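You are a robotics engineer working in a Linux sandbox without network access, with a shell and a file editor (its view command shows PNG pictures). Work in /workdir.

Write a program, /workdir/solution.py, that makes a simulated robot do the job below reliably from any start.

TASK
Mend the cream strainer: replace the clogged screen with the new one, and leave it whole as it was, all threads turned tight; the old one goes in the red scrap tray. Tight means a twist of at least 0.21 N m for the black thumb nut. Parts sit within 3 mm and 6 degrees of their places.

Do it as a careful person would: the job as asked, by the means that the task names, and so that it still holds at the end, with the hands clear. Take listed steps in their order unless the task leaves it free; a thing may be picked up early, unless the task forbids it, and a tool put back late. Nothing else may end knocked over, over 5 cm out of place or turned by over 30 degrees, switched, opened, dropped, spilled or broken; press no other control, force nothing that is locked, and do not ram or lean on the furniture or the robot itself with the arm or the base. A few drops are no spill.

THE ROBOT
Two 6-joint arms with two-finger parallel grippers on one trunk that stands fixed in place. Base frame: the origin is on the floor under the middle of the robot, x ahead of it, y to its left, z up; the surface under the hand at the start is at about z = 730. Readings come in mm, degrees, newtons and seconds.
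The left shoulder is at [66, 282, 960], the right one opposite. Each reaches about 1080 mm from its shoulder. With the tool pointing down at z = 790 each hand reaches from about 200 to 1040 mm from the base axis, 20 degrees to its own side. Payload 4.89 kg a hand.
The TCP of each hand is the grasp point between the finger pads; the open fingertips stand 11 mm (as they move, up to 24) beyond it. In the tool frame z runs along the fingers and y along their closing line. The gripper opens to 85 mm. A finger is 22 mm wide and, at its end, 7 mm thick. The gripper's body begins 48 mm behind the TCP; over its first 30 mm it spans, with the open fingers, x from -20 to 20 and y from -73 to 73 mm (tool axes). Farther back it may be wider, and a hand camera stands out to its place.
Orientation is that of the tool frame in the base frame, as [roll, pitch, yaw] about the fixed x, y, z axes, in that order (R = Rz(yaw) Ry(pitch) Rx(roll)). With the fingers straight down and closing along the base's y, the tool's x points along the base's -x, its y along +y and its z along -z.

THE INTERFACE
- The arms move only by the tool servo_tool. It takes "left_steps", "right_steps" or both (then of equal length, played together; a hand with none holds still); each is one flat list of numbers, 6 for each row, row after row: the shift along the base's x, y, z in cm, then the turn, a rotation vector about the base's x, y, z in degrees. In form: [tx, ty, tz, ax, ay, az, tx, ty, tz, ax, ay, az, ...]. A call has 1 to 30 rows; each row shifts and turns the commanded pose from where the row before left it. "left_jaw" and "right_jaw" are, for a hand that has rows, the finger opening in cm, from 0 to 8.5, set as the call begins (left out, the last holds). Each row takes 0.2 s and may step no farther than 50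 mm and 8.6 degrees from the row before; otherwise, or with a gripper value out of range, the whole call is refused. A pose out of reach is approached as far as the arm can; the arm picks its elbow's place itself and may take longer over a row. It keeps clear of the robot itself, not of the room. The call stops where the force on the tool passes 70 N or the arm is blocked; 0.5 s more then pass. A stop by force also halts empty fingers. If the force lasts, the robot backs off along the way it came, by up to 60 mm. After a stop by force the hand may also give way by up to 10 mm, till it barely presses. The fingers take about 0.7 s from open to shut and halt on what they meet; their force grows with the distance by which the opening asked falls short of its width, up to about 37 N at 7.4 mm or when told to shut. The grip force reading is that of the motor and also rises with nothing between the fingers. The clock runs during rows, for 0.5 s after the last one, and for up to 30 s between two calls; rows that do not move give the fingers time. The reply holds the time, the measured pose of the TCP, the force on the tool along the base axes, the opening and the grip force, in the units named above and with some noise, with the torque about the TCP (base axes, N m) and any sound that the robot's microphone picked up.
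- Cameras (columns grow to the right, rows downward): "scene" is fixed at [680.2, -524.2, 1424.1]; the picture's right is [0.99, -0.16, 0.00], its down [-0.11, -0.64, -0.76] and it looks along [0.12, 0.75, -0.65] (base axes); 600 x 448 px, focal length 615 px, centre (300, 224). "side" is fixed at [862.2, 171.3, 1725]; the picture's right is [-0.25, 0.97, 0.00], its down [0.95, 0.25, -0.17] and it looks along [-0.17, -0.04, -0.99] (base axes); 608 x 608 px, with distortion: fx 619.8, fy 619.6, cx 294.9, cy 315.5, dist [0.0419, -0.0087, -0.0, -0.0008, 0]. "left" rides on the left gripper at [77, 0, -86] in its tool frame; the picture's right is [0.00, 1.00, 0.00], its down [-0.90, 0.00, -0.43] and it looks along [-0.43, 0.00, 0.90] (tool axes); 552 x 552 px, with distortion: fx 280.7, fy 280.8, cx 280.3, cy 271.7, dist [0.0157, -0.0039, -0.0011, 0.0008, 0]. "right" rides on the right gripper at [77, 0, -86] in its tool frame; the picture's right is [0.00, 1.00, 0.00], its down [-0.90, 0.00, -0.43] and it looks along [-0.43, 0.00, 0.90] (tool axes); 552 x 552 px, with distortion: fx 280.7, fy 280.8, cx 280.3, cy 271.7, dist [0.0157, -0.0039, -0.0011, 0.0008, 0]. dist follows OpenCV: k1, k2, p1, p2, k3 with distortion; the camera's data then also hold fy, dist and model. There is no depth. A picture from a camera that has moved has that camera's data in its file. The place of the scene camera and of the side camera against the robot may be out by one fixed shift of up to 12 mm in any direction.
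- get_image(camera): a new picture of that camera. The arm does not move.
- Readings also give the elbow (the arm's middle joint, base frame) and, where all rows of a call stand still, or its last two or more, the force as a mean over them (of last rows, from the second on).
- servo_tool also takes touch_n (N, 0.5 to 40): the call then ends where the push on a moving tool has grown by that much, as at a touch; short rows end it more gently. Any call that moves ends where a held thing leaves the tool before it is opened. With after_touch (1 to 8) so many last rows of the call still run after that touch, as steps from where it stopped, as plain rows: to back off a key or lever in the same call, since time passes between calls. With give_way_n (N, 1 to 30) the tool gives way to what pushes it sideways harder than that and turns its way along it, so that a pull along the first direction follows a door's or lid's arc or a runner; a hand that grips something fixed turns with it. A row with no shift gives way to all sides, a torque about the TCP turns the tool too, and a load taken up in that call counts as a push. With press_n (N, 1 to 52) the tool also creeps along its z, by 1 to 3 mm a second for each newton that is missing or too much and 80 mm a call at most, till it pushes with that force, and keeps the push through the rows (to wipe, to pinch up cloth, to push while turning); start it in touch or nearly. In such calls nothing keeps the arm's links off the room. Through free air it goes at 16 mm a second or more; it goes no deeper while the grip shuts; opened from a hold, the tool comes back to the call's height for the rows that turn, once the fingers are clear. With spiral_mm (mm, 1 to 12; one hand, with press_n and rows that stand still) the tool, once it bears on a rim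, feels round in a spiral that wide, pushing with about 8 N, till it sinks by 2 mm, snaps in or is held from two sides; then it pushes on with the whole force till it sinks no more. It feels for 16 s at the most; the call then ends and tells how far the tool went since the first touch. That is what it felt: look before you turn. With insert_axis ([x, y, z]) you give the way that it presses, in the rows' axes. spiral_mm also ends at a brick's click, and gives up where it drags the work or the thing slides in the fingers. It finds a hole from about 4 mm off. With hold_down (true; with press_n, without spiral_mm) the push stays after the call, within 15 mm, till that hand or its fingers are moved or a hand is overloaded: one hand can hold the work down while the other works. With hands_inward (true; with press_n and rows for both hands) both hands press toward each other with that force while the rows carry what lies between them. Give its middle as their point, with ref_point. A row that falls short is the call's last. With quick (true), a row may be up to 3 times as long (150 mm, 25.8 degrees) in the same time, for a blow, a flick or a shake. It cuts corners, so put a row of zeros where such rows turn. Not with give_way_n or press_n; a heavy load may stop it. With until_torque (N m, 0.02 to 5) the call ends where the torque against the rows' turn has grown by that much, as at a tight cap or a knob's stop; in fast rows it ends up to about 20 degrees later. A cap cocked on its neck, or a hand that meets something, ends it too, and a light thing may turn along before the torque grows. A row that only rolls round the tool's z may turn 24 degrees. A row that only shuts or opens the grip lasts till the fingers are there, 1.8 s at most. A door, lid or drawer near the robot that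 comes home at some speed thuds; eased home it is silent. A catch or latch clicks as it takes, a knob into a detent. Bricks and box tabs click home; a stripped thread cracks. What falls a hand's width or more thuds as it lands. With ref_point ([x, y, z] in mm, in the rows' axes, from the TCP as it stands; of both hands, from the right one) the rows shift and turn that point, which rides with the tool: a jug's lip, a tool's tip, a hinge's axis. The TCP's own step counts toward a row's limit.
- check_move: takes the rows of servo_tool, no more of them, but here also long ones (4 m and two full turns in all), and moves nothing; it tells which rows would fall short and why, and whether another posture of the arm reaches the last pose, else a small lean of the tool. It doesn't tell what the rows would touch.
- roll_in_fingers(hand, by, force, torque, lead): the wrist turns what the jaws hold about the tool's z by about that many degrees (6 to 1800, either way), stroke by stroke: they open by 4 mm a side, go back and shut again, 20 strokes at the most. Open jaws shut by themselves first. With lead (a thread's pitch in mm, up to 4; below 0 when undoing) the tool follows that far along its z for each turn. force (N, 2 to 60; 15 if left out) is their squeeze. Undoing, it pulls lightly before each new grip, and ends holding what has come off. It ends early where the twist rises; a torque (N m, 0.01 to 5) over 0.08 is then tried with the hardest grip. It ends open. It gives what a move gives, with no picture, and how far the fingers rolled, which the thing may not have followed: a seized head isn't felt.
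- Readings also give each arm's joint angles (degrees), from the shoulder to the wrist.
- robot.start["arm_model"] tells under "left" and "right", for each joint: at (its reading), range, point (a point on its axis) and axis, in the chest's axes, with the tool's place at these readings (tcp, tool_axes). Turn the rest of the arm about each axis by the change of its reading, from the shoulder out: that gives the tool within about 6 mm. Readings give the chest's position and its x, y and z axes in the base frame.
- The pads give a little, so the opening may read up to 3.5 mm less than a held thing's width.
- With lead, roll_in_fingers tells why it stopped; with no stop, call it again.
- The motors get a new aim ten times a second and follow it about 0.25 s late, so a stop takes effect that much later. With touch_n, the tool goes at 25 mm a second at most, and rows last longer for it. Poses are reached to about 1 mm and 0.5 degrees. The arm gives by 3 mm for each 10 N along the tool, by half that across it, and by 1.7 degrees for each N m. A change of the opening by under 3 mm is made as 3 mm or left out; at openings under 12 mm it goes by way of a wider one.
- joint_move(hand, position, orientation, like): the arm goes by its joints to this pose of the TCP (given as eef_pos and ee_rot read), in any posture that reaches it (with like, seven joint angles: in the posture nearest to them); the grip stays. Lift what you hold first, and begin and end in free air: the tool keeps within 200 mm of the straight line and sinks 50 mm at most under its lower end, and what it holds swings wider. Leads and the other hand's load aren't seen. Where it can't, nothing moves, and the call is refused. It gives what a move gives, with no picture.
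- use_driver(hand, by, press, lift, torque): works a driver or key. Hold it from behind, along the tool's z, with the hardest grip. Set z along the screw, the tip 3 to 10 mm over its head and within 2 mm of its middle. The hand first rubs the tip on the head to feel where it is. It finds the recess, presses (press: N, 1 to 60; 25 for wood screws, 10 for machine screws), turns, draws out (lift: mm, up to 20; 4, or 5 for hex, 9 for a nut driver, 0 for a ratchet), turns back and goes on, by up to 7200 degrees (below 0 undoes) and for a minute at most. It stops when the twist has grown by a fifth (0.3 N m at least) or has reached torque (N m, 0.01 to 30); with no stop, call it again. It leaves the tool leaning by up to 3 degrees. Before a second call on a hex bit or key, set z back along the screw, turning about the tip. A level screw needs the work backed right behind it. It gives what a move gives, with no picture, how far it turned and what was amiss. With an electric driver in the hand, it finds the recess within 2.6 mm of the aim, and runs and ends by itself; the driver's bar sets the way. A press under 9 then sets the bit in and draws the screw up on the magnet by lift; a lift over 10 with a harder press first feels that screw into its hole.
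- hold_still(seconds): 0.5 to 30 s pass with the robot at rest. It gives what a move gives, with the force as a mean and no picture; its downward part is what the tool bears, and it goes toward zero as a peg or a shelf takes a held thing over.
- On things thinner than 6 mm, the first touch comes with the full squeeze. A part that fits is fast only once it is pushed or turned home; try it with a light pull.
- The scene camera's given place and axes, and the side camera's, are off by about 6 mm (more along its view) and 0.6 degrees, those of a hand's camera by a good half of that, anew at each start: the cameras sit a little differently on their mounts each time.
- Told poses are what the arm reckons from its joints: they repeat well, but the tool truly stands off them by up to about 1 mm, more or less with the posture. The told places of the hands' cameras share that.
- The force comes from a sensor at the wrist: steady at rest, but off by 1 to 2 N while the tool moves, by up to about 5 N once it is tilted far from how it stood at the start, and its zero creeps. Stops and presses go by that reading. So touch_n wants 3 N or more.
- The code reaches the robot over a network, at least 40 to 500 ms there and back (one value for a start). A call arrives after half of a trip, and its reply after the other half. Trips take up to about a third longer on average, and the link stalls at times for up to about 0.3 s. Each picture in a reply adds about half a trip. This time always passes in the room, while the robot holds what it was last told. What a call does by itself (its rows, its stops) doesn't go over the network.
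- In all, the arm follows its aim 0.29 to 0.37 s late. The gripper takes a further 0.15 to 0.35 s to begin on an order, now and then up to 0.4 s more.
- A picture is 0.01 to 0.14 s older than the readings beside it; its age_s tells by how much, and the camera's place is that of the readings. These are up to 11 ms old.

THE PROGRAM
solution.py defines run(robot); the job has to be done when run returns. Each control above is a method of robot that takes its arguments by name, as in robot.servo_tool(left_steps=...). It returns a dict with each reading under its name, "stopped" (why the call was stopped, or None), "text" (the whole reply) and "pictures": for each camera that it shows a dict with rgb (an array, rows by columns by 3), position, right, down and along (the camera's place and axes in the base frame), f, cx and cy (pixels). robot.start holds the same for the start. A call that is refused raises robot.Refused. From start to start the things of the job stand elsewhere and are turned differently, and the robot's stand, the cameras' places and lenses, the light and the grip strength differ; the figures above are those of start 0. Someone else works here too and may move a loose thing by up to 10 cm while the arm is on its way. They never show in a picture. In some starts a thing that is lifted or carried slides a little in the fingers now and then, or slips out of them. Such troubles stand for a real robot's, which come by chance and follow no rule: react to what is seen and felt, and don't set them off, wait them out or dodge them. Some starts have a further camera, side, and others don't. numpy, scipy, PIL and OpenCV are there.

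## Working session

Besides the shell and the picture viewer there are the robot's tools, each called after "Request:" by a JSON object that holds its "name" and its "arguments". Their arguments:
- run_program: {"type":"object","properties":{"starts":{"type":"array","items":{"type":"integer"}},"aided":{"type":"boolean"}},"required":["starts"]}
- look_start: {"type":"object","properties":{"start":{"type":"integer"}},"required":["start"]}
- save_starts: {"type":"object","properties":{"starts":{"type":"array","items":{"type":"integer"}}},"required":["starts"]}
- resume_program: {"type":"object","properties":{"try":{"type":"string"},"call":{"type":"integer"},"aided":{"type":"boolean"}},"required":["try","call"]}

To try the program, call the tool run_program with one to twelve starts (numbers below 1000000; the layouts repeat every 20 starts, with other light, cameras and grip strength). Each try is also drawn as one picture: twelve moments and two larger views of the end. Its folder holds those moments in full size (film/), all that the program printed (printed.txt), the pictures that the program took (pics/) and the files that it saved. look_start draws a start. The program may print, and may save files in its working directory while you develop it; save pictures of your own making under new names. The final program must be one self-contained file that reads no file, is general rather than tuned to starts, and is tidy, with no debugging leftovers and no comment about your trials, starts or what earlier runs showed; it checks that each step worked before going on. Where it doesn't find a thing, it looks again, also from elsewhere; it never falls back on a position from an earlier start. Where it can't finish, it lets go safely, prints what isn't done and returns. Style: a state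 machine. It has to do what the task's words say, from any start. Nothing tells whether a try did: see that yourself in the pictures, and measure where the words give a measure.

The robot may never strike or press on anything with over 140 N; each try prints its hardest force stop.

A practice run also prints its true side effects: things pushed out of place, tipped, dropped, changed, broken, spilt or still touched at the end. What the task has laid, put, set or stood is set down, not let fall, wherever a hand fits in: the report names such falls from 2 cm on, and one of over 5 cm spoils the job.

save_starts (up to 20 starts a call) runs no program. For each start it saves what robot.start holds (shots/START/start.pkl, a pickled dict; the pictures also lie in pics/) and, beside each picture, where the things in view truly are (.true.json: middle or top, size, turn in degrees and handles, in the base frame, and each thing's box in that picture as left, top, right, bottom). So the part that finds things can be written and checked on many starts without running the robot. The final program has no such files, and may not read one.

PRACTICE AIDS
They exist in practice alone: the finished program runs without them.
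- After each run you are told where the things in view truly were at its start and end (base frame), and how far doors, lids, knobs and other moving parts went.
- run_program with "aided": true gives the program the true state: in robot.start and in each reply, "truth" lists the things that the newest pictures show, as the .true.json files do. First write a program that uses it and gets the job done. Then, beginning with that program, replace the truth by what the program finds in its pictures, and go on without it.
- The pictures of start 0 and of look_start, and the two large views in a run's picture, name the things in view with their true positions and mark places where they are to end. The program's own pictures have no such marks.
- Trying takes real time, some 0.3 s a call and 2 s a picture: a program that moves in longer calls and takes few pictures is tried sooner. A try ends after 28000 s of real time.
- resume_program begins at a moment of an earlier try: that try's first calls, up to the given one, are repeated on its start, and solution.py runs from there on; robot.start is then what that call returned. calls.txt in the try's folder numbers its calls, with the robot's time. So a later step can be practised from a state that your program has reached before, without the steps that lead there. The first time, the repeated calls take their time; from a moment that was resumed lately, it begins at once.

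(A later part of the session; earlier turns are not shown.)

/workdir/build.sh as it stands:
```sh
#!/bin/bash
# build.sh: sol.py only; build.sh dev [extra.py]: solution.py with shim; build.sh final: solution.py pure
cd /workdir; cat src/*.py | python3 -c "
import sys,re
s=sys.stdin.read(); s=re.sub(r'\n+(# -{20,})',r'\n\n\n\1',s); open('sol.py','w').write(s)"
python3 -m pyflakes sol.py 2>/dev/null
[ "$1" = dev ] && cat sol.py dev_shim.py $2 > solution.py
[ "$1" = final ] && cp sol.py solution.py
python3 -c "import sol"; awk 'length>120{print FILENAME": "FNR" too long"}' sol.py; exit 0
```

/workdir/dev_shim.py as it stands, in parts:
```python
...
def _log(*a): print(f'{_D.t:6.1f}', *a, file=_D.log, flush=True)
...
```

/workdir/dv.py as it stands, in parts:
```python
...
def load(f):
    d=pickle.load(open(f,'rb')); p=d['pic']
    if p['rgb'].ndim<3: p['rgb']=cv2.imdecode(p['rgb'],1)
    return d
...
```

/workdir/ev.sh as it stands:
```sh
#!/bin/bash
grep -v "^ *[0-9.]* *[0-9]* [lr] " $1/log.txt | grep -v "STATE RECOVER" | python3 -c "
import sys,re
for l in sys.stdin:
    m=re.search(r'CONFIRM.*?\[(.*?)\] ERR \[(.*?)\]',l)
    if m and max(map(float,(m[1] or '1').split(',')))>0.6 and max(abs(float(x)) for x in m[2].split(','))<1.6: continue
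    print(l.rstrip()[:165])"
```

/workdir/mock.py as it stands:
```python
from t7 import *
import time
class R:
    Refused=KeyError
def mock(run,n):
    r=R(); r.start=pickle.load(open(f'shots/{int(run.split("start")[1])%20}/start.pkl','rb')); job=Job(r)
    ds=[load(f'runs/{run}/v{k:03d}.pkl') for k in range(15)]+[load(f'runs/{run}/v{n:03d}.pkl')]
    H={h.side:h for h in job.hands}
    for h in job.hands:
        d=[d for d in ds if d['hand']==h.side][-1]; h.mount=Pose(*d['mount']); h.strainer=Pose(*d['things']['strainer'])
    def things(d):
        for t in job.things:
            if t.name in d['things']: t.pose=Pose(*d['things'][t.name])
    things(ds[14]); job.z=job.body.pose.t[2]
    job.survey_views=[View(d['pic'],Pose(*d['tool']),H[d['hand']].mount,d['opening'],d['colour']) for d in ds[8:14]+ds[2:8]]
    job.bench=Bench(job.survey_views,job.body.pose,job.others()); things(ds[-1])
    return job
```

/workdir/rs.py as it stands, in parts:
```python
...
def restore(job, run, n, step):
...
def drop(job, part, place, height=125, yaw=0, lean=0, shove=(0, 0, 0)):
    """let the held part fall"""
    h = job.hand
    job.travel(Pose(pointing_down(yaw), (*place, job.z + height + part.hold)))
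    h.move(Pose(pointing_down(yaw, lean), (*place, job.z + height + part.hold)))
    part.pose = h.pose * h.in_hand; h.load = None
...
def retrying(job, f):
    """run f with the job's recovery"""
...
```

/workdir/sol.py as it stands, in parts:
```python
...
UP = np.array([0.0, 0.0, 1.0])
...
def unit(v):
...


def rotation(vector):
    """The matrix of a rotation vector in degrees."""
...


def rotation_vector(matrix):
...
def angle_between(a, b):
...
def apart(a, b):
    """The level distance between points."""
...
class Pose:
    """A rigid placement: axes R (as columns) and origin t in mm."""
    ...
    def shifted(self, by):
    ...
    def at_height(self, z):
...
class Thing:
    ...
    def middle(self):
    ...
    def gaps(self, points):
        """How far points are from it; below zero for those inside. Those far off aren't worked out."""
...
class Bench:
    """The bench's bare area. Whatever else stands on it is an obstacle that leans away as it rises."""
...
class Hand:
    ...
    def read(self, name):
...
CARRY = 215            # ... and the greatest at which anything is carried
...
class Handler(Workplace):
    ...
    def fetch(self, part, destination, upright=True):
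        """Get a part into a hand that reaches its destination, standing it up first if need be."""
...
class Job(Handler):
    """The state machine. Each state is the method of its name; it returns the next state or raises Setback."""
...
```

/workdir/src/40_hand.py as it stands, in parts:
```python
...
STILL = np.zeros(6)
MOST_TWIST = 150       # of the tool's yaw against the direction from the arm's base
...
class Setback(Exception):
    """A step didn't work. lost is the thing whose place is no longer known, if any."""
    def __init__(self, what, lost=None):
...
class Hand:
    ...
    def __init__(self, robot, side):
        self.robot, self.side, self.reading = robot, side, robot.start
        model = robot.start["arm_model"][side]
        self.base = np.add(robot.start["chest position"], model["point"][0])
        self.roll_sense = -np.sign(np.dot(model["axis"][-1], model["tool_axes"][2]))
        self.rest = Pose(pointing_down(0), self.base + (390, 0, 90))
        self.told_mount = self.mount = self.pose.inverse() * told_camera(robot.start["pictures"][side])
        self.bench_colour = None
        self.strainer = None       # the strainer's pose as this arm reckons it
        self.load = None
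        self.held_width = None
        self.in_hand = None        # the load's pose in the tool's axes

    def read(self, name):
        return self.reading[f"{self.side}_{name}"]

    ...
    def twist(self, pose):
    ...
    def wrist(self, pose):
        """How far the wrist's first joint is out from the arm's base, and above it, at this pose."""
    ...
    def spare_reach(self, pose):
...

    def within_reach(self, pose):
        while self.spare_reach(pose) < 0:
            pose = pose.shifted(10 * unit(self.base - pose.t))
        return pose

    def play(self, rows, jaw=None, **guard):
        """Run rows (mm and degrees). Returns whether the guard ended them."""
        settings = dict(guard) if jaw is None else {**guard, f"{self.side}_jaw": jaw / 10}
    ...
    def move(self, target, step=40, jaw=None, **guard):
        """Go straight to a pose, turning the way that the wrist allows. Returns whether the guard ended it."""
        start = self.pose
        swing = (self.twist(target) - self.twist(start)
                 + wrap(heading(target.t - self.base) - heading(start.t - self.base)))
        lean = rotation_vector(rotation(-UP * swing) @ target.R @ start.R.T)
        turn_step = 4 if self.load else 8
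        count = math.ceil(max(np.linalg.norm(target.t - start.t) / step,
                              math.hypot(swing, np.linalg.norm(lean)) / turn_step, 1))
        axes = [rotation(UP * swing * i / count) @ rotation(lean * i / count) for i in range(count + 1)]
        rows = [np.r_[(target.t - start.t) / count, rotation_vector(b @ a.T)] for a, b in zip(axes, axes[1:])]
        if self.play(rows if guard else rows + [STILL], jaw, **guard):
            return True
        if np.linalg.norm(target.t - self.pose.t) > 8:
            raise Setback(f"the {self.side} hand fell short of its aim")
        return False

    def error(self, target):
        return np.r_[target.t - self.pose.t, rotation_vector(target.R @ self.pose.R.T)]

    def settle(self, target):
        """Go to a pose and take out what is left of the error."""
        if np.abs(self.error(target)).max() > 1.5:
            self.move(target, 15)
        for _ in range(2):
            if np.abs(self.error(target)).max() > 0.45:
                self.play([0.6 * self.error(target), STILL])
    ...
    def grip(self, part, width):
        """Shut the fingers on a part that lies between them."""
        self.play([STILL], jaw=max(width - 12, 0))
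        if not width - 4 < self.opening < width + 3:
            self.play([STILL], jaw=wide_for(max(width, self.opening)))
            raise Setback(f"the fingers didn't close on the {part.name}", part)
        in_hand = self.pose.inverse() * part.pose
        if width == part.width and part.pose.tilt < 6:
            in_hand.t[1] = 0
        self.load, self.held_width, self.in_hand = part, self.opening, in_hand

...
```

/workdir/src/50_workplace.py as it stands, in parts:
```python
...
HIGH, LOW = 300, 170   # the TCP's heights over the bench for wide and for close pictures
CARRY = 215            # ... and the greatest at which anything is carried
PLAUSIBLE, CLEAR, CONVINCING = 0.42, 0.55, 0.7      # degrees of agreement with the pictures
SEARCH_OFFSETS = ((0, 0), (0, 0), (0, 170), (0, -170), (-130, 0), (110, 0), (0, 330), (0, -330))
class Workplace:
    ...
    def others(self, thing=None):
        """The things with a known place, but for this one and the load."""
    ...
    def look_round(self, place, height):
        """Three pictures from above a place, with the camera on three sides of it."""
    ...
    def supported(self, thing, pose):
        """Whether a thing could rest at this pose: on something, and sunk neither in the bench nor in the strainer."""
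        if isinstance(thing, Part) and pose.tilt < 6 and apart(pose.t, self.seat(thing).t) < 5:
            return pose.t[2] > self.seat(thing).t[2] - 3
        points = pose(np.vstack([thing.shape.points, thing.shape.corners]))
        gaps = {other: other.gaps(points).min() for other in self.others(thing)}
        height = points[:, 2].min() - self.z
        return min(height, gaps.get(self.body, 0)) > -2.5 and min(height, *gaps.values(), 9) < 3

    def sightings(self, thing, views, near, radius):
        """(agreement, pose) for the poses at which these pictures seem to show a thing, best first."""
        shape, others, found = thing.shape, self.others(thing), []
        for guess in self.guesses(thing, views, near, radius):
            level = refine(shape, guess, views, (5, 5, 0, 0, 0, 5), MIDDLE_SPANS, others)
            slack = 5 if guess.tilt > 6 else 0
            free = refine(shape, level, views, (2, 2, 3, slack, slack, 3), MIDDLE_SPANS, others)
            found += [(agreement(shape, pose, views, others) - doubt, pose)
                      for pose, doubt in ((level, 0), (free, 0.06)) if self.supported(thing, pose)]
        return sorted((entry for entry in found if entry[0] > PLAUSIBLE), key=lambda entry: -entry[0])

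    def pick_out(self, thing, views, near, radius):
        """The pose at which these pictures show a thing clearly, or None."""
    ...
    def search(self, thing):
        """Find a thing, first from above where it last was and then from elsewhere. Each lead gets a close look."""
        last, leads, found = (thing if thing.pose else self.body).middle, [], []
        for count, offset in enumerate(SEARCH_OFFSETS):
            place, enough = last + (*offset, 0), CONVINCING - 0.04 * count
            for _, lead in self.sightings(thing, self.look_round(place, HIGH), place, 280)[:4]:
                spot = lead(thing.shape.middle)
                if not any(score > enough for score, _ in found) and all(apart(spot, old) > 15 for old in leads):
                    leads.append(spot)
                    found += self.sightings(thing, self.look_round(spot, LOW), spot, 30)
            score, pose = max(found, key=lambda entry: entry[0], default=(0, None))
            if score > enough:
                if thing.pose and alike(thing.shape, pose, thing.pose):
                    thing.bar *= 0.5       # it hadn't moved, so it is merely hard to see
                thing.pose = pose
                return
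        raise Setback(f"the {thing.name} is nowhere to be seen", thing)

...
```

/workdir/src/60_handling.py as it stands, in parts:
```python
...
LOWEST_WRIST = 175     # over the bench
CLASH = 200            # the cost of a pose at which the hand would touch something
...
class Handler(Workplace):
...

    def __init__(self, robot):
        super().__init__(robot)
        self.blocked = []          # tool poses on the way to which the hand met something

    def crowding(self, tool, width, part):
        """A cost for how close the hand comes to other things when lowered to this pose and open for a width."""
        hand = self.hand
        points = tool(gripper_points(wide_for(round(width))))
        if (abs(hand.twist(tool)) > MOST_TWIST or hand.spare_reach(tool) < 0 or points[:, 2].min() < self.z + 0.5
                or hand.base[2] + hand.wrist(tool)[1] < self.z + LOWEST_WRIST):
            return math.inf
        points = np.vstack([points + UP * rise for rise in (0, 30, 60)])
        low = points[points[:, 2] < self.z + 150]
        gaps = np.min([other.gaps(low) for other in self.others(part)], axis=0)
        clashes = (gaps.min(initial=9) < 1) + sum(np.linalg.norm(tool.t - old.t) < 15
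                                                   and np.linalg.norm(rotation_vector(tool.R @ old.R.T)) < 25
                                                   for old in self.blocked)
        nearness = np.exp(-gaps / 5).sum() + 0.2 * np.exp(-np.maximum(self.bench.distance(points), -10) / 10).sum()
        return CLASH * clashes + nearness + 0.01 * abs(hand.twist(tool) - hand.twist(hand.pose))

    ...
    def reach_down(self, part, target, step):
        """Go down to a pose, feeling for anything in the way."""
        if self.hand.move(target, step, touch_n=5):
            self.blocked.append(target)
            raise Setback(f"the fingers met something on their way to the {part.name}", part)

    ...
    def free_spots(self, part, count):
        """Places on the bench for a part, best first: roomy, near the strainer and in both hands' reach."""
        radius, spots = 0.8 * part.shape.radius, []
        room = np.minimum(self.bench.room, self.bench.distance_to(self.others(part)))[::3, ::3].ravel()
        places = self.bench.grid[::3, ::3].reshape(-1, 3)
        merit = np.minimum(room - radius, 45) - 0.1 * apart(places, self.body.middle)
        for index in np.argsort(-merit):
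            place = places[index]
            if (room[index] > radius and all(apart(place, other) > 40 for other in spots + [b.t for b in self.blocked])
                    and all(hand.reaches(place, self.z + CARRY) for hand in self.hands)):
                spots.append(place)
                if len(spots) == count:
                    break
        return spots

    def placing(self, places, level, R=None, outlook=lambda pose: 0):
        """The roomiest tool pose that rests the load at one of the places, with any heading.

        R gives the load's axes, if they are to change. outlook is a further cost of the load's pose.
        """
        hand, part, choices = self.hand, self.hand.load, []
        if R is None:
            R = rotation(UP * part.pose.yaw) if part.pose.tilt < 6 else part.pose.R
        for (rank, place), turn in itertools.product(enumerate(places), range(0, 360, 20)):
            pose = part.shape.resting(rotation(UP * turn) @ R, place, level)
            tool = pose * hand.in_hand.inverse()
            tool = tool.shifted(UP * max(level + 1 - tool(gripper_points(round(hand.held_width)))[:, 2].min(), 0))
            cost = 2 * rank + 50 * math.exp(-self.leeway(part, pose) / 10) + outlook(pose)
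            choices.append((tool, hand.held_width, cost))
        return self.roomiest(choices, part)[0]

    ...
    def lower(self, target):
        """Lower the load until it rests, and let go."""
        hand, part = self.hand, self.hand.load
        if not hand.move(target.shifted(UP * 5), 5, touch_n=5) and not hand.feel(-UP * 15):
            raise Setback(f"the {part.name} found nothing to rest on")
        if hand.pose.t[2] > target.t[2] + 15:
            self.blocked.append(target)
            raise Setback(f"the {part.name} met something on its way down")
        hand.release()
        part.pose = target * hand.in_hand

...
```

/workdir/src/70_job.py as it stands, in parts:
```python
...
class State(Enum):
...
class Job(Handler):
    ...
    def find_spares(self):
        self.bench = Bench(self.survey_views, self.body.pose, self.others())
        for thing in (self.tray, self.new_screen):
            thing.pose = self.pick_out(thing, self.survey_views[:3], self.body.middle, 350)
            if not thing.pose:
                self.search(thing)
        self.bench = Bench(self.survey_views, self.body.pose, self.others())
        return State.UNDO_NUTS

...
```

View /workdir/tmp/a.png

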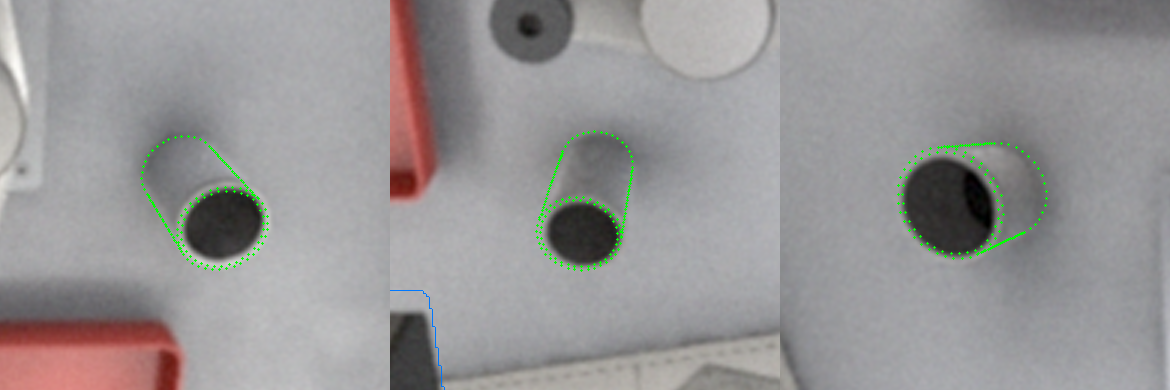

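```bash
cd /workdir && python3 - <<'E'
p='src/50_workplace.py'; s=open(p).read()
s=s.replace("PLAUSIBLE, CLEAR, CONVINCING = 0.42, 0.55, 0.7      # degrees","FAINT, PLAUSIBLE, CLEAR, CONVINCING = 0.33, 0.42, 0.55, 0.7      # degrees")
s=s.replace("gaps.get(self.body, 0)) > -2.5 and","gaps.get(self.body, 0)) > -2 and")
s=s.replace("if entry[0] > PLAUSIBLE), key","if entry[0] > FAINT), key")
old=s[s.index("            for _, lead in self.sightings(thing, self.look_round(place, HIGH)"):s.index("            score, pose = max(found, key=lambda entry: entry[0], default")]
new='''            for _, lead in self.sightings(thing, self.look_round(place, HIGH), place, 320):
                spot = lead(thing.shape.middle)
                if len(leads) == 3 * (count + 1) or any(score > enough for score, _ in found):
                    break
                if all(apart(spot, old) > 15 for old in leads):
                    leads.append(spot)
                    found += self.sightings(thing, self.look_round(spot, LOW), spot, 30)
'''
s=s.replace(old,new)
open(p,'w').write(s)
p='src/70_job.py'; s=open(p).read()
old=s[s.index("        for thing in (self.tray, self.new_screen):"):s.index("        self.bench = Bench(self.survey_views, self.body.pose, self.others())\n        return State.UNDO_NUTS")]
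new='''        self.tray.pose = self.pick_out(self.tray, self.survey_views[:3], self.body.middle, 350)
        if not self.tray.pose:
            self.search(self.tray)
        self.search(self.new_screen)
'''
s=s.replace(old,new)
open(p,'w').write(s)
E
./build.sh; cat rs.py x1.py; grep -l "slipped" runs/*/printed.txt
```

```text
# ---- resume harness (dev)
def restore(job, run, n, step):
    def ld(k):
        d = _pk.load(open(f'/workdir/runs/{run}/v{k:03d}.pkl', 'rb')); d['pic']['rgb'] = cv2.imdecode(d['pic']['rgb'], 1); return d
    ds = [ld(k) for k in range(n + 1)]
    for h in job.hands:
        d = [d for d in ds if d['hand'] == h.side][-1]
        h.mount = Pose(*d['mount']); h.bench_colour = d['colour']; h.strainer = Pose(*d['things']['strainer'])
        if d is ds[-1]: job.hand = h
    def things(d):
        for t in job.things:
            if t.name in d['things']: t.pose = Pose(*d['things'][t.name])
    H = {h.side: h for h in job.hands}
    things(ds[14]); job.z = job.body.pose.t[2]
    views = [View(d['pic'], Pose(*d['tool']), H[d['hand']].mount, d['opening'], d['colour']) for d in ds[8:14] + ds[2:8]]
    for v, k in zip(views, [*range(8, 14), *range(2, 8)]): v.n = -k
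    job.survey_views = views
    job.bench = Bench(views, job.body.pose, job.others())
    things(ds[-1]); job.step = step
def drop(job, part, place, height=125, yaw=0, lean=0, shove=(0, 0, 0)):
    """let the held part fall"""
    h = job.hand
    job.travel(Pose(pointing_down(yaw), (*place, job.z + height + part.hold)))
    h.move(Pose(pointing_down(yaw, lean), (*place, job.z + height + part.hold)))
    part.pose = h.pose * h.in_hand; h.load = None
    h.play([np.r_[np.array(shove, float), 0, 0, 0]] * 5, jaw=85); h.play([STILL] * 10)
    _log('DROPPED', part.name)
def retrying(job, f):
    """run f with the job's recovery"""
    for _ in range(3):
        try:
            job.recover(); return f()
        except (Setback, job.robot.Refused) as e: job.note(e); job.setbacks[job.step] = 0
    _log('GIVE UP')

# ---- resume harness (dev)
def restore(job, run, n, step):
    def ld(k):
        d = _pk.load(open(f'/workdir/runs/{run}/v{k:03d}.pkl', 'rb')); d['pic']['rgb'] = cv2.imdecode(d['pic']['rgb'], 1); return d
    ds = [ld(k) for k in range(n + 1)]
    for h in job.hands:
        d = [d for d in ds if d['hand'] == h.side][-1]
        h.mount = Pose(*d['mount']); h.bench_colour = d['colour']; h.strainer = Pose(*d['things']['strainer'])
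        if d is ds[-1]: job.hand = h
    def things(d):
        for t in job.things:
            if t.name in d['things']: t.pose = Pose(*d['things'][t.name])
    H = {h.side: h for h in job.hands}
    things(ds[14]); job.z = job.body.pose.t[2]
    views = [View(d['pic'], Pose(*d['tool']), H[d['hand']].mount, d['opening'], d['colour']) for d in ds[8:14] + ds[2:8]]
    for v, k in zip(views, [*range(8, 14), *range(2, 8)]): v.n = -k
    job.survey_views = views
    job.bench = Bench(views, job.body.pose, job.others())
    things(ds[-1]); job.step = step
def drop(job, part, place, height=125, yaw=0, lean=0, shove=(0, 0, 0)):
    """let the held part fall"""
    h = job.hand
    job.travel(Pose(pointing_down(yaw), (*place, job.z + height + part.hold)))
    h.move(Pose(pointing_down(yaw, lean), (*place, job.z + height + part.hold)))
    part.pose = h.pose * h.in_hand; h.load = None
    h.play([np.r_[np.array(shove, float), 0, 0, 0]] * 5, jaw=85); h.play([STILL] * 10)
    _log('DROPPED', part.name)
def retrying(job, f):
    """run f with the job's recovery"""
    for _ in range(3):
        try:
            job.recover(); return f()
        except (Setback, job.robot.Refused) as e: job.note(e); job.setbacks[job.step] = 0
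    _log('GIVE UP')
START = 0
def DEV(job):
    restore(job, '010_start0', 32, State.FIT_NEW_SCREEN)
    for part, place, lean, h in ((job.nuts[1], (650, 190), 30, 70), (job.new_screen, (770, 240), 15, 70), (job.cover, (670, -90), 25, 110), (job.nuts[0], (670, 100), -40, 100)):
        _log('STATE TEST', part.name)
        retrying(job, lambda: job.fetch(part, job.body.middle))
        if not job.hand.load: continue
        drop(job, part, place, height=h, lean=lean)
        job.lost = [part]
        retrying(job, lambda: job.fetch(part, job.body.middle))
        if job.hand.load: job.park()
```

```bash
cd /workdir && python3 - <<'E'
import pickle
d=pickle.load(open('runs/010_start0/v032.pkl','rb'))
for k,(R,t) in d['things'].items(): print(k,t.round(0))
E
cat > x2.py <<'E'
START = 0
def DEV(job):
    restore(job, '010_start0', 32, State.FIT_NEW_SCREEN)
    part = job.new_screen; S = job.body.middle[:2]
    for place, lean, h in (((770, 240), 15, 70), (S + (75, 40), 8, 110), (S + (-30, -25), 0, 115)):
        _log('STATE TEST', part.name)
        retrying(job, lambda: job.fetch(part, job.body.middle))
        if not job.hand.load: continue
        drop(job, part, place, height=h, lean=lean)
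        job.lost = [part]
        retrying(job, job.fit_new_screen)
E
./build.sh dev "rs.py x2.py"
```

```text
strainer [750. 105. 730.]
scrap tray [814. -19. 730.]
new screen [797. 217. 730.]
first thumb nut [645. 108. 730.]
second thumb nut [654. 180. 730.]
cover [645. -36. 730.]
retainer [627. 252. 730.]
clogged screen [814. -19. 734.]
```

Request:
{"name": "resume_program", "arguments": {"try": "010_start0", "call": 192, "aided": true}}

```text
start 0: the program ran to its end; ended at 816 s after 135 calls; force stops 0; side effects: none; picture: runs/016_start0/film.png
truly, at the start (base frame, mm): new screen middle [797.0, 216.0, 765.0], turned -70.0 degrees; strainer cover middle [750.0, 105.0, 825.0], turned -90.0 degrees; black thumb nut middle [750.0, 163.0, 832.0], turned -90.0 degrees; black thumb nut middle [750.0, 47.0, 832.0], turned -90.0 degrees; scrap top [815.0, -17.0, 734.0], turned 4.0 degrees; pink mould sleeve middle [700.0, -280.0, 752.0], turned -90.0 degrees; blue mould sleeve middle [750.0, -280.0, 752.0], turned -90.0 degrees; filling plate middle [615.0, -313.0, 737.0], turned -90.0 degrees; blue mould sleeve middle [700.0, -330.0, 752.0], turned -90.0 degrees; dial thermometer middle [799.0, -331.0, 763.0], turned -90.0 degrees; pink mould sleeve middle [750.0, -330.0, 752.0], turned -90.0 degrees; red scrap tray middle [815.0, -17.0, 745.0], turned 4.0 degrees; blue eye shadow middle [665.0, 454.0, 734.0], turned -90.0 degrees; sleeve rack middle [750.0, -330.0, 741.0], turned -90.0 degrees; brown eye shadow middle [727.0, 454.0, 734.0], turned -90.0 degrees; pink mould sleeve middle [700.0, -380.0, 752.0], turned -90.0 degrees
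truly, at the end (base frame, mm): new screen middle [701.0, -157.0, 748.0], turned -67.0 degrees; screen retainer middle [627.0, 253.0, 741.0], turned -75.0 degrees; strainer cover middle [646.0, -36.0, 747.0], turned -105.0 degrees; black thumb nut middle [646.0, 108.0, 748.0], turned 175.0 degrees; black thumb nut middle [654.0, 180.0, 748.0], turned -110.0 degrees; clogged screen middle [814.0, -19.0, 769.0], turned -90.0 degrees; scrap top [815.0, -17.0, 734.0], turned 4.0 degrees; pink mould sleeve middle [700.0, -280.0, 752.0], turned -90.0 degrees; blue mould sleeve middle [750.0, -280.0, 752.0], turned -90.0 degrees; blue mould sleeve middle [700.0, -330.0, 752.0], turned -90.0 degrees; pink mould sleeve middle [750.0, -330.0, 752.0], turned -90.0 degrees; dial thermometer middle [799.0, -331.0, 763.0], turned -90.0 degrees; red scrap tray middle [815.0, -17.0, 745.0], turned 4.0 degrees; filling plate middle [615.0, -313.0, 737.0], turned -90.0 degrees; sleeve rack middle [750.0, -330.0, 741.0], turned -90.0 degrees; pink mould sleeve middle [700.0, -380.0, 752.0], turned -90.0 degrees
Setback in 'fit the new screen': the left hand fell short of its aim
Setback in 'fit the new screen': the new screen isn't where it was
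Setback in 'fit the new screen': the left hand fell short of its aim
Setback in 'fit the new screen': the left hand fell short of its aim
Setback in 'fit the new screen': the left hand fell short of its aim
Setback in 'fit the new screen': the left hand fell short of its aim
sim 816.2 real 607 pics 38
```

```bash
cd /workdir && ./ev.sh runs/016_start0; grep -B4 "SETBACK the left" runs/016_start0/log.txt | cut -c1-200 | head -30
```

```text
   0.0 STATE TEST new screen
 476.1 DROPPED new screen
 489.2 PICK [3, 4, 5] new screen 0.85 [0.55, 0.5] [703.0, 221.0, 749.0] ERR [0.1, 0.2, -0.3] tilt 90/90 yaw 104.7/-76.0
 529.4 PICK [6, 7, 8] new screen 0.86 [0.68, 0.67] [703.0, 221.0, 749.0] ERR [0.0, 0.4, -0.3] tilt 90/90 yaw 104.7/-76.0
 529.4 STATE FIT_NEW_SCREEN
 529.4 GRASP new screen lean 30 w 37 cost 8 rights True
 583.6 DOWN [-0.1, 0.1, 0.6]
 596.4 PICK [12, 13, 14] new screen 0.88 [] [600.0, 49.0, 765.0] ERR [0.4, 0.5, 0.2] tilt 0/0 yaw -1.3/146.0
 622.0 SIGHT 18 new screen [0.49, 0.72, 0.72, 0.9, 0.86, 0.58, 0.47, 0.48, 0.49, 0.5, 0.48] in_hand [-0.5, 0.0, 81.4] ERR [0.7, -0.6, 0.5] tilt 0/0 yaw 0.2/147.0
 630.2 HOME new screen 0.1
 631.5 STATE TEST new screen
 659.8 DROPPED new screen
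 672.8 PICK [22, 23, 24] new screen 0.86 [0.54, 0.53] [935.0, 203.0, 749.0] ERR [-0.1, 0.8, -0.3] tilt 90/90 yaw 7.0/-173.0
 708.0 PICK [25, 26, 27] new screen 0.88 [0.55, 0.54] [935.0, 202.0, 749.0] ERR [-0.0, 0.1, -0.3] tilt 90/90 yaw 7.0/-173.0
 708.0 STATE FIT_NEW_SCREEN
 708.0 GRASP new screen lean 30 w 37 cost 8 rights True
 739.6 SETBACK the left hand fell short of its aim [0.74, 0.68] view 30 None
 753.5 DOWN [0.8, -0.5, -1.4]
 753.5 STATE FIT_NEW_SCREEN
 753.5 GRASP new screen lean 2 w 37 cost 0 rights True
 758.6 SETBACK the new screen isn't where it was [0.08, 0.08] view 31 ERR [16.0, 12.9, 20.1] tilt 136/90 yaw 118.0/-67.0
 770.1 PICK [32, 33, 34] new screen 0.88 [0.5, 0.5] [701.0, -157.0, 749.0] ERR [-0.4, 0.1, 0.7] tilt 90/90 yaw -66.6/-67.0
 801.5 PICK [35, 36, 37] new screen 0.84 [0.65, 0.64] [701.0, -157.0, 749.0] ERR [-0.2, 0.2, 0.7] tilt 90/90 yaw 113.5/-67.0
 801.5 STATE FIT_NEW_SCREEN
 801.5 GRASP new screen lean 30 w 37 cost 3 rights True
 810.8 SETBACK the left hand fell short of its aim [0.29, 0.31] view 37 None
 810.8 GIVE UP
 810.8 STATE TEST new screen
 810.8 GRASP new screen lean 30 w 37 cost 2 rights True
 812.4 SETBACK the left hand fell short of its aim [0.29, 0.31] view 37 None
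 812.4 GRASP new screen lean 30 w 37 cost 2 rights True
 814.3 SETBACK the left hand fell short of its aim [0.29, 0.31] view 37 None
 814.3 GRASP new screen lean 30 w 37 cost 2 rights True
 816.2 SETBACK the left hand fell short of its aim [0.29, 0.31] view 37 None
 816.2 GIVE UP
 731.0   106 l 17 [0.0, 0.0, 65.5, 0.0, 0.0, 0.0] {'touch_n': 12} -> [935.8, 193.0, 823.9] [-180.0, 30.0, 96.6] F [0.8, 0.1, -0.7] Mz -0.09 o 36.5 j7 -84.5  
 733.2   107 l 4 [0.0, 0.0, 50.8, 0.0, 0.0, 0.0]  -> [935.8, 192.9, 874.3] [-180.0, 30.0, 96.6] F [0.5, -0.2, -0.6] Mz -0.07 o 36.5 j7 -84.5  
 738.4   108 l 30 [-200.6, -282.7, 0.3, 31.3, 47.6, 100.0]  -> [797.9, 2.0, 874.4] [-179.6, -14.1, 164.0] F [0.2, 0.0, -0.5] Mz 0.0 o 36.5 j7 4.0  
 739.6   109 l 8 [-46.8, -66.0, 0.1, -7.1, 13.2, 23.3]  -> [789.5, -5.6, 873.9] [-178.3, -15.6, 167.5] F [0.7, 0.2, -0.6] Mz 0.01 o 36.5 j7 7.3  
 739.6 SETBACK the left hand fell short of its aim [0.74, 0.68] view 30 None
--
 801.5 STATE FIT_NEW_SCREEN
 801.5 GRASP new screen lean 30 w 37 cost 3 rights True
 809.1   130 l 30 [6.6, 2.6, -28.0, 5.5, 11.4, -231.0] {'left_jaw': 4.8} -> [702.8, -154.5, 888.0] [-179.7, -11.9, 169.9] F [1.0, 0.1, -0.2] Mz -0.01 o 48.0 j7 21.0  
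 810.8   131 l 3 [0.4, 0.2, -1.9, 1.0, -1.6, -15.4] {'left_jaw': 4.8} -> [701.9, -153.9, 885.7] [178.9, -10.5, 154.7] F [0.6, 0.3, 0.1] Mz 0.01 o 48.0 j7 7.4  
 810.8 SETBACK the left hand fell short of its aim [0.29, 0.31] view 37 None
--
 810.8 STATE TEST new screen
 810.8 STATE RECOVER
 810.8 GRASP new screen lean 30 w 37 cost 2 rights True
 812.4   132 l 18 [6.2, 0.2, -16.0, 15.6, 0.6, -130.8] {'left_jaw': 4.8} -> [702.3, -152.7, 885.7] [178.9, -10.5, 153.8] F [0.5, 0.2, -0.2] Mz 0.01 o 48.0 j7 6.4  
 812.4 SETBACK the left hand fell short of its aim [0.29, 0.31] view 37 None
 812.4 STATE RECOVER
 812.4 GRASP new screen lean 30 w 37 cost 2 rights True
 814.3   133 l 18 [5.8, -1.0, -16.0, 15.6, 0.5, -129.9] {'left_jaw': 4.8} -> [701.0, -152.4, 885.5] [178.9, -10.6, 150.0] F [0.6, 0.2, 0.1] Mz -0.01 o 48.0 j7 2.9  
 814.3 SETBACK the left hand fell short of its aim [0.29, 0.31] view 37 None
 814.3 STATE RECOVER
 814.3 GRASP new screen lean 30 w 37 cost 2 rights True
 816.2   134 l 17 [7.1, -1.3, -15.8, 15.7, -0.1, -126.1] {'left_jaw': 4.8} -> [699.8, -150.9, 884.3] [179.2, -11.1, 146.0] F [0.8, -0.4, 0.0] Mz -0.01 o 48.0 j7 -1.0  
 816.2 SETBACK the left hand fell short of its aim [0.29, 0.31] view 37 None
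```

```bash
cd /workdir && tail -30 runs/016_start0/calls.txt | head -8; python3 - <<'E'
import pickle
s=pickle.load(open('shots/0/start.pkl','rb'))
m=s['arm_model']['left']
for k,v in m.items(): print(k,v)
E
```

```text
298 726.7 s servo_tool
299 731.0 s servo_tool
300 733.2 s servo_tool
301 738.4 s servo_tool
302 739.6 s servo_tool
303 741.2 s servo_tool
304 744.5 s servo_tool
305 749.7 s servo_tool
at [-2.39, 12.89, 0.01, 86.53, 99.39, 89.97, -2.41]
range [[-170.0, 170.0], [-95.0, 112.0], [0.0, 0.0], [2.0, 164.0], [-66.0, 273.0], [-170.0, 170.0], [-175.0, 175.0]]
point [[60.0, 420.0, 0.0], [65.8, 282.1, 0.0], [65.8, 282.1, 0.0], [155.0, 417.0, 414.3], [541.4, 433.1, 350.1], [546.7, 306.2, 350.1], [646.6, 310.4, 250.1]]
axis [[0.0, 0.0, -1.0], [-0.0418, 0.9991, 0.0], [0.0, 0.0, 0.0], [-0.0418, 0.9991, 0.0], [0.0418, -0.9991, 0.0], [0.9991, 0.0418, -0.0004], [0.0004, 0.0006, 1.0]]
slides [False, False, False, False, False, False, False]
tcp [646.5, 310.3, 108.1]
tool_axes [[-1.0, 0.0003, 0.0004], [0.0003, 1.0, -0.0006], [-0.0004, -0.0006, -1.0]]
```

```bash
cd /workdir && cat > solution.py <<'E'
import numpy as np
def run(robot):
    s=robot.start
    print(s['left_eef_pos'],s['left_ee_rot'],s['left_joint angles'],s['right_eef_pos'],s['right_elbow'])
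    row=(np.array([-46.8,-66.0,0.1,-7.1,13.2,23.3])/8*(.1,.1,.1,1,1,1)).tolist()
    r=robot.check_move(left_steps=row*7); print(r['text'][:700]); print({k:v for k,v in r.items() if k not in('text','pictures','truth')})
    r=robot.servo_tool(left_steps=row*7); print(r['text'][:900])
E
```

```text
(no output)
```

Request:
{"name": "resume_program", "arguments": {"try": "016_start0", "call": 301}}

```text
start 0: the program ran to its end; ended at 740 s after 2 calls; force stops 0; side effects: cs screen is still touched; picture: runs/017_start0/film.png
truly, at the start (base frame, mm): new screen middle [797.0, 216.0, 765.0], turned -70.0 degrees; strainer cover middle [750.0, 105.0, 825.0], turned -90.0 degrees; black thumb nut middle [750.0, 163.0, 832.0], turned -90.0 degrees; black thumb nut middle [750.0, 47.0, 832.0], turned -90.0 degrees; scrap top [815.0, -17.0, 734.0], turned 4.0 degrees; pink mould sleeve middle [700.0, -280.0, 752.0], turned -90.0 degrees; blue mould sleeve middle [750.0, -280.0, 752.0], turned -90.0 degrees; filling plate middle [615.0, -313.0, 737.0], turned -90.0 degrees; blue mould sleeve middle [700.0, -330.0, 752.0], turned -90.0 degrees; dial thermometer middle [799.0, -331.0, 763.0], turned -90.0 degrees; pink mould sleeve middle [750.0, -330.0, 752.0], turned -90.0 degrees; red scrap tray middle [815.0, -17.0, 745.0], turned 4.0 degrees; blue eye shadow middle [665.0, 454.0, 734.0], turned -90.0 degrees; sleeve rack middle [750.0, -330.0, 741.0], turned -90.0 degrees; brown eye shadow middle [727.0, 454.0, 734.0], turned -90.0 degrees; pink mould sleeve middle [700.0, -380.0, 752.0], turned -90.0 degrees
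truly, at the end (base frame, mm): new screen middle [779.0, -3.0, 873.0], turned -42.0 degrees; screen retainer middle [627.0, 253.0, 741.0], turned -75.0 degrees; strainer cover middle [646.0, -36.0, 747.0], turned -105.0 degrees; black thumb nut middle [646.0, 108.0, 748.0], turned 175.0 degrees; black thumb nut middle [654.0, 180.0, 748.0], turned -110.0 degrees; clogged screen middle [814.0, -19.0, 769.0], turned -90.0 degrees; scrap top [815.0, -17.0, 734.0], turned 4.0 degrees; red scrap tray middle [815.0, -17.0, 745.0], turned 4.0 degrees; blue mould sleeve middle [750.0, -280.0, 752.0], turned -90.0 degrees; pink mould sleeve middle [700.0, -280.0, 752.0], turned -90.0 degrees; dial thermometer middle [799.0, -331.0, 763.0], turned -90.0 degrees; pink mould sleeve middle [750.0, -330.0, 752.0], turned -90.0 degrees; sleeve rack middle [750.0, -330.0, 741.0], turned -90.0 degrees; blue mould sleeve middle [700.0, -330.0, 752.0], turned -90.0 degrees; cream strainer leaflet middle [1091.0, 208.0, 863.0], turned -82.0 degrees; filling plate middle [615.0, -313.0, 737.0], turned -90.0 degrees
[797.9, 1.9, 874.5] [-179.6, -14.1, 164.0] [20.0, 76.1, 0.0, 3.4, 65.5, 88.6, 4.0] [448.8, -419.9, 1049.7] [-49.0, -373.1, 1367.9]
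left hand would fall short: row 2 (row 2: joint 3 at its end (1 is at the shoulder); short by 10.0 mm and 4.0 degrees; no clear posture reaches the last pose from here; it does with the tool turned by [-9.0, -11.0, 6.0] degrees about the base axes)
{'stopped': None, 'left hand would fall short': 'row 2 (row 2: joint 3 at its end (1 is at the shoulder); short by 10.0 mm and 4.0 degrees; no clear posture reaches the last pose from here; it does with the tool turned by [-9.0, -11.0, 6.0] degrees about the base axes)'}
t: 739.9
left_eef_pos: [791.3, -5.5, 873.9]
left_ee_rot: [-178.5, -15.0, 166.9]
left_force: [0.6, 0.1, -0.6]
left_moment: [0.0, 0.09, 0.0]
left_opening: 36.5
left_finger_force: 37.2
left_joint angles: [20.1, 75.3, 0.0, 5.2, 65.8, 86.7, 6.8]
left_elbow: [443.1, 272.1, 1068.2]
left hand out of reach, approached as far as the arm can: row 2 (row 2: joint 3 at its end (1 is at the shoulder); short by 10.0 mm and 4.0 degrees)
right_eef_pos: [449.0, -419.7, 1049.7]
right_ee_rot: [-179.9, -0.2, -179.8]
right_force: [0.0, -0.2, -0.3]
right_moment: [0.05, 0.03, -0.03]
right_opening: 20.4
right_finger_force: 0.0
right_joint angles: [-20.0, -16.2, 0.0, 117.4, 101.1, 90.2, -20.3]
right_elbow: [-49.0, -373.1, 1367.9]
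left joints allow a turn about the tool's z of: [180.0, -160.0]
chest position: [-0.1, -0.1, 960.0]
chest axes: [[1.0, 0.0, 0.0], [0.0, 1.0, 0.0], [0.0, 0.0, 1.0]]
```

```bash
cd /workdir && python3 - <<'E'
p='src/40_hand.py'; s=open(p).read()
s=s.replace('''        self.in_hand = None        # the load's pose in the tool's axes
''','''        self.in_hand = None        # the load's pose in the tool's axes
        self.taken_at = None       # ... and in the room, as it was gripped
        self.blocked = []          # aims that the hand didn't get to
''')
s=s.replace('''    def within_reach(self, pose):
        while self.spare_reach(pose) < 0:
            pose = pose.shifted(10 * unit(self.base - pose.t))
        return pose
''','''    def within_reach(self, pose):
        """The pose, drawn in on its level as far as the arm needs."""
        inward = unit((self.base - pose.t) * (1, 1, 0))
        for _ in range(5):
            pose = pose.shifted(inward * max(-self.spare_reach(pose), 0))
        return pose
''')
old=s[s.index('        turn_step = 4 if self.load else 8'):s.index('    def error(self')]
new='''        turn_step = 4 if self.load else 8
        count = math.ceil(max(np.linalg.norm(target.t - start.t) / step,
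                              math.hypot(swing, np.linalg.norm(lean)) / turn_step, 1))
        way = [Pose(rotation(UP * swing * share) @ rotation(lean * share) @ start.R,
                    start.t + share * (target.t - start.t)) for share in np.linspace(0, 1, count + 1)]
        if not guard:
            way[1:-1] = map(self.within_reach, way[1:-1])
        rows = []
        for a, b in zip(way, way[1:]):
            parts = 1 + int(np.linalg.norm(b.t - a.t) // 48)
            rows += [np.r_[b.t - a.t, rotation_vector(b.R @ a.R.T)] / parts] * parts
        self.blocked.append(target)
        if self.play(rows if guard else rows + [STILL], jaw, **guard):
            return True
        if np.linalg.norm(target.t - self.pose.t) > 8 or angle_between(target.R[:, 0], self.pose.R[:, 0]) > 6:
            raise Setback(f"the {self.side} hand fell short of its aim")
        self.blocked.pop()
        return False

'''
s=s.replace(old,new)
s=s.replace("        self.load, self.held_width, self.in_hand = part, self.opening, in_hand","        self.load, self.held_width, self.in_hand, self.taken_at = part, self.opening, in_hand, part.pose")
open(p,'w').write(s)
E
grep -n "blocked" src/*.py
```

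```text
src/40_hand.py:33:        self.blocked = []          # aims that the hand didn't get to
src/40_hand.py:108:        self.blocked.append(target)
src/40_hand.py:113:        self.blocked.pop()
src/60_handling.py:24:        self.blocked = []          # tool poses on the way to which the hand met something
src/60_handling.py:38:                                                   for old in self.blocked)
src/60_handling.py:87:            self.blocked.append(target)
src/60_handling.py:120:            self.blocked.append(tool)
src/60_handling.py:153:            if (room[index] > radius and all(apart(place, other) > 40 for other in spots + [b.t for b in self.blocked])
src/60_handling.py:187:            self.blocked.append(target)
```

```bash
cd /workdir && python3 - <<'E'
p='src/40_hand.py'; s=open(p).read()
old=s[s.index('        self.blocked.append(target)\n        if self.play'):s.index('    def error(self')]
new='''        met = self.play(rows if guard else rows + [STILL], jaw, **guard)
        if met or np.linalg.norm(self.error(target)) > 8:
            self.blocked.append(target)
            if not met:
                raise Setback(f"the {self.side} hand fell short of its aim")
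        return met

'''
s=s.replace(old,new)
open(p,'w').write(s)
p='src/60_handling.py'; s=open(p).read()
s=s.replace('''    def __init__(self, robot):
        super().__init__(robot)
        self.blocked = []          # tool poses on the way to which the hand met something

''','')
old=s[s.index('        if (abs(hand.twist(tool)) > MOST_TWIST'):s.index('        points = np.vstack([points + UP * rise')]
new='''        if (abs(hand.twist(tool)) > MOST_TWIST or hand.spare_reach(tool.at_height(self.z + CARRY)) < -8
                or points[:, 2].min() < self.z + 0.5 or hand.base[2] + hand.wrist(tool)[1] < self.z + LOWEST_WRIST):
            return math.inf
'''
s=s.replace(old,new)
old=s[s.index('        clashes = (gaps.min'):s.index('        nearness =')]
new='''        tried = [apart(tool.t, old.t) < 15 and np.linalg.norm(rotation_vector(tool.R @ old.R.T)) < 25
                 for old in hand.blocked]
'''
s=s.replace(old,new)
s=s.replace('''        return CLASH * clashes + nearness + 0.01 * abs(hand.twist(tool) - hand.twist(hand.pose))''','''        turning = 0.01 * abs(hand.twist(tool) - hand.twist(hand.pose))
        return CLASH * (sum(tried) + (gaps.min(initial=9) < 1)) + nearness + turning''')
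s=s.replace('''            self.blocked.append(target)
            raise Setback(f"the fingers met''','''            raise Setback(f"the fingers met''')
s=s.replace("            self.blocked.append(tool)","            hand.blocked.append(tool)")
s=s.replace('''            self.blocked.append(target)
            raise Setback(f"the {part.name} met something on''','''            raise Setback(f"the {part.name} met something on''')
s=s.replace('''        radius, spots = 0.8 * part.shape.radius, []
''','''        radius, spots, tried = 0.8 * part.shape.radius, [], [pose.t for pose in self.hand.blocked]
''')
s=s.replace("for other in spots + [b.t for b in self.blocked])","for other in spots + tried)")
s=s.replace('''            R = rotation(UP * part.pose.yaw) if part.pose.tilt < 6 else part.pose.R''','''            R = rotation(UP * part.pose.yaw) if hand.taken_at.tilt < 6 else hand.taken_at.R''')
s=s.replace("R gives the load's axes, if they are to change.","R gives its axes, if they aren't to be as when it was taken.").replace("R gives its axes, if they aren't to be as when it was taken. outlook is a further cost of the load's pose.","R gives its axes, if they aren't to be as when it was taken. outlook is a further cost of its pose.")
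open(p,'w').write(s)
E
./build.sh; cat > t18.py <<'E'
from mock import *
r=R(); r.start=pickle.load(open('shots/0/start.pkl','rb')); job=Job(r); h=job.hands[0]
for pos,rot,el in (([797.9,1.9,874.5],[-179.6,-14.1,164.0],3.4),([791.3,-5.5,873.9],[-178.5,-15.0,166.9],5.2),([646.6, 310.1, 1068.0],[-180,0,-180],86.5)):
    p=Pose(Rotation.from_euler('xyz',rot,degrees=True).as_matrix(),pos); print(805-h.spare_reach(p), np.sqrt(425**2+392**2+2*425*392*np.cos(np.radians(el))), h.within_reach(p).t-p.t, h.spare_reach(h.within_reach(p)))
E
python3 t18.py
```

```text
816.8539363879271 816.6409925200905 [-10.4444627    5.91569839   0.        ] -3.785658009292092e-09
816.2715561255205 816.1603283784635 [-9.87025546  5.74078024  0.        ] -4.2053898141602986e-09
595.38801997154 595.508499832718 [0. 0. 0.] 209.61198002846004
```

```bash
cd /workdir && cat > x2.py <<'E'
START = 0
def DEV(job):
    restore(job, '010_start0', 32, State.FIT_NEW_SCREEN)
    part = job.new_screen; S = job.body.middle[:2]
    for place, lean, h in ((S + (75, 40), 8, 110), (S + (-30, -25), 0, 115), (S + (25, 5), 0, 115), (S + (-55, 10), -8, 115)):
        _log('STATE TEST', part.name)
        retrying(job, lambda: job.fetch(part, job.body.middle))
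        if not job.hand.load: continue
        drop(job, part, place, height=h, lean=lean)
        job.lost = [part]
        retrying(job, job.fit_new_screen)
E
./build.sh dev "rs.py x2.py"
```

```text
(no output)
```

Request:
{"name": "resume_program", "arguments": {"try": "010_start0", "call": 192, "aided": true}}

```text
start 0: the program ran to its end; ended at 2276 s after 544 calls; force stops 0; side effects: cs screen on the floor; strainer leaflet is still touched; picture: runs/018_start0/film.png
truly, at the start (base frame, mm): new screen middle [797.0, 216.0, 765.0], turned -70.0 degrees; strainer cover middle [750.0, 105.0, 825.0], turned -90.0 degrees; black thumb nut middle [750.0, 163.0, 832.0], turned -90.0 degrees; black thumb nut middle [750.0, 47.0, 832.0], turned -90.0 degrees; scrap top [815.0, -17.0, 734.0], turned 4.0 degrees; pink mould sleeve middle [700.0, -280.0, 752.0], turned -90.0 degrees; blue mould sleeve middle [750.0, -280.0, 752.0], turned -90.0 degrees; filling plate middle [615.0, -313.0, 737.0], turned -90.0 degrees; blue mould sleeve middle [700.0, -330.0, 752.0], turned -90.0 degrees; dial thermometer middle [799.0, -331.0, 763.0], turned -90.0 degrees; pink mould sleeve middle [750.0, -330.0, 752.0], turned -90.0 degrees; red scrap tray middle [815.0, -17.0, 745.0], turned 4.0 degrees; blue eye shadow middle [665.0, 454.0, 734.0], turned -90.0 degrees; sleeve rack middle [750.0, -330.0, 741.0], turned -90.0 degrees; brown eye shadow middle [727.0, 454.0, 734.0], turned -90.0 degrees; pink mould sleeve middle [700.0, -380.0, 752.0], turned -90.0 degrees
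truly, at the end (base frame, mm): new screen middle [669.0, -39.0, 19.0], turned -9.0 degrees; screen retainer middle [627.0, 253.0, 741.0], turned -75.0 degrees; strainer cover middle [646.0, -36.0, 747.0], turned -105.0 degrees; black thumb nut middle [649.0, 109.0, 748.0], turned 178.0 degrees; black thumb nut middle [654.0, 180.0, 748.0], turned -110.0 degrees; clogged screen middle [814.0, -19.0, 769.0], turned -90.0 degrees; scrap top [815.0, -17.0, 734.0], turned 4.0 degrees; cream strainer leaflet middle [1099.0, 209.0, 863.0], turned -82.0 degrees; red scrap tray middle [815.0, -17.0, 745.0], turned 4.0 degrees; green eye shadow middle [789.0, 454.0, 734.0], turned -90.0 degrees; filling plate middle [615.0, -313.0, 737.0], turned -90.0 degrees; drip pan middle [618.0, -565.0, 735.0], turned -90.0 degrees; pink mould sleeve middle [700.0, -380.0, 752.0], turned -90.0 degrees; blue mould sleeve middle [700.0, -330.0, 752.0], turned -90.0 degrees; brown eye shadow middle [727.0, 454.0, 734.0], turned -90.0 degrees; orange eye shadow middle [789.0, 511.0, 734.0], turned -90.0 degrees
Setback in 'fit the new screen': the new screen isn't where it was
Setback in 'fit the new screen': the left hand fell short of its aim
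Setback in 'fit the new screen': the fingers met something on their way to the new screen
Setback in 'fit the new screen': the fingers met something on their way to the new screen
sim 2275.8 real 3134 pics 214
```

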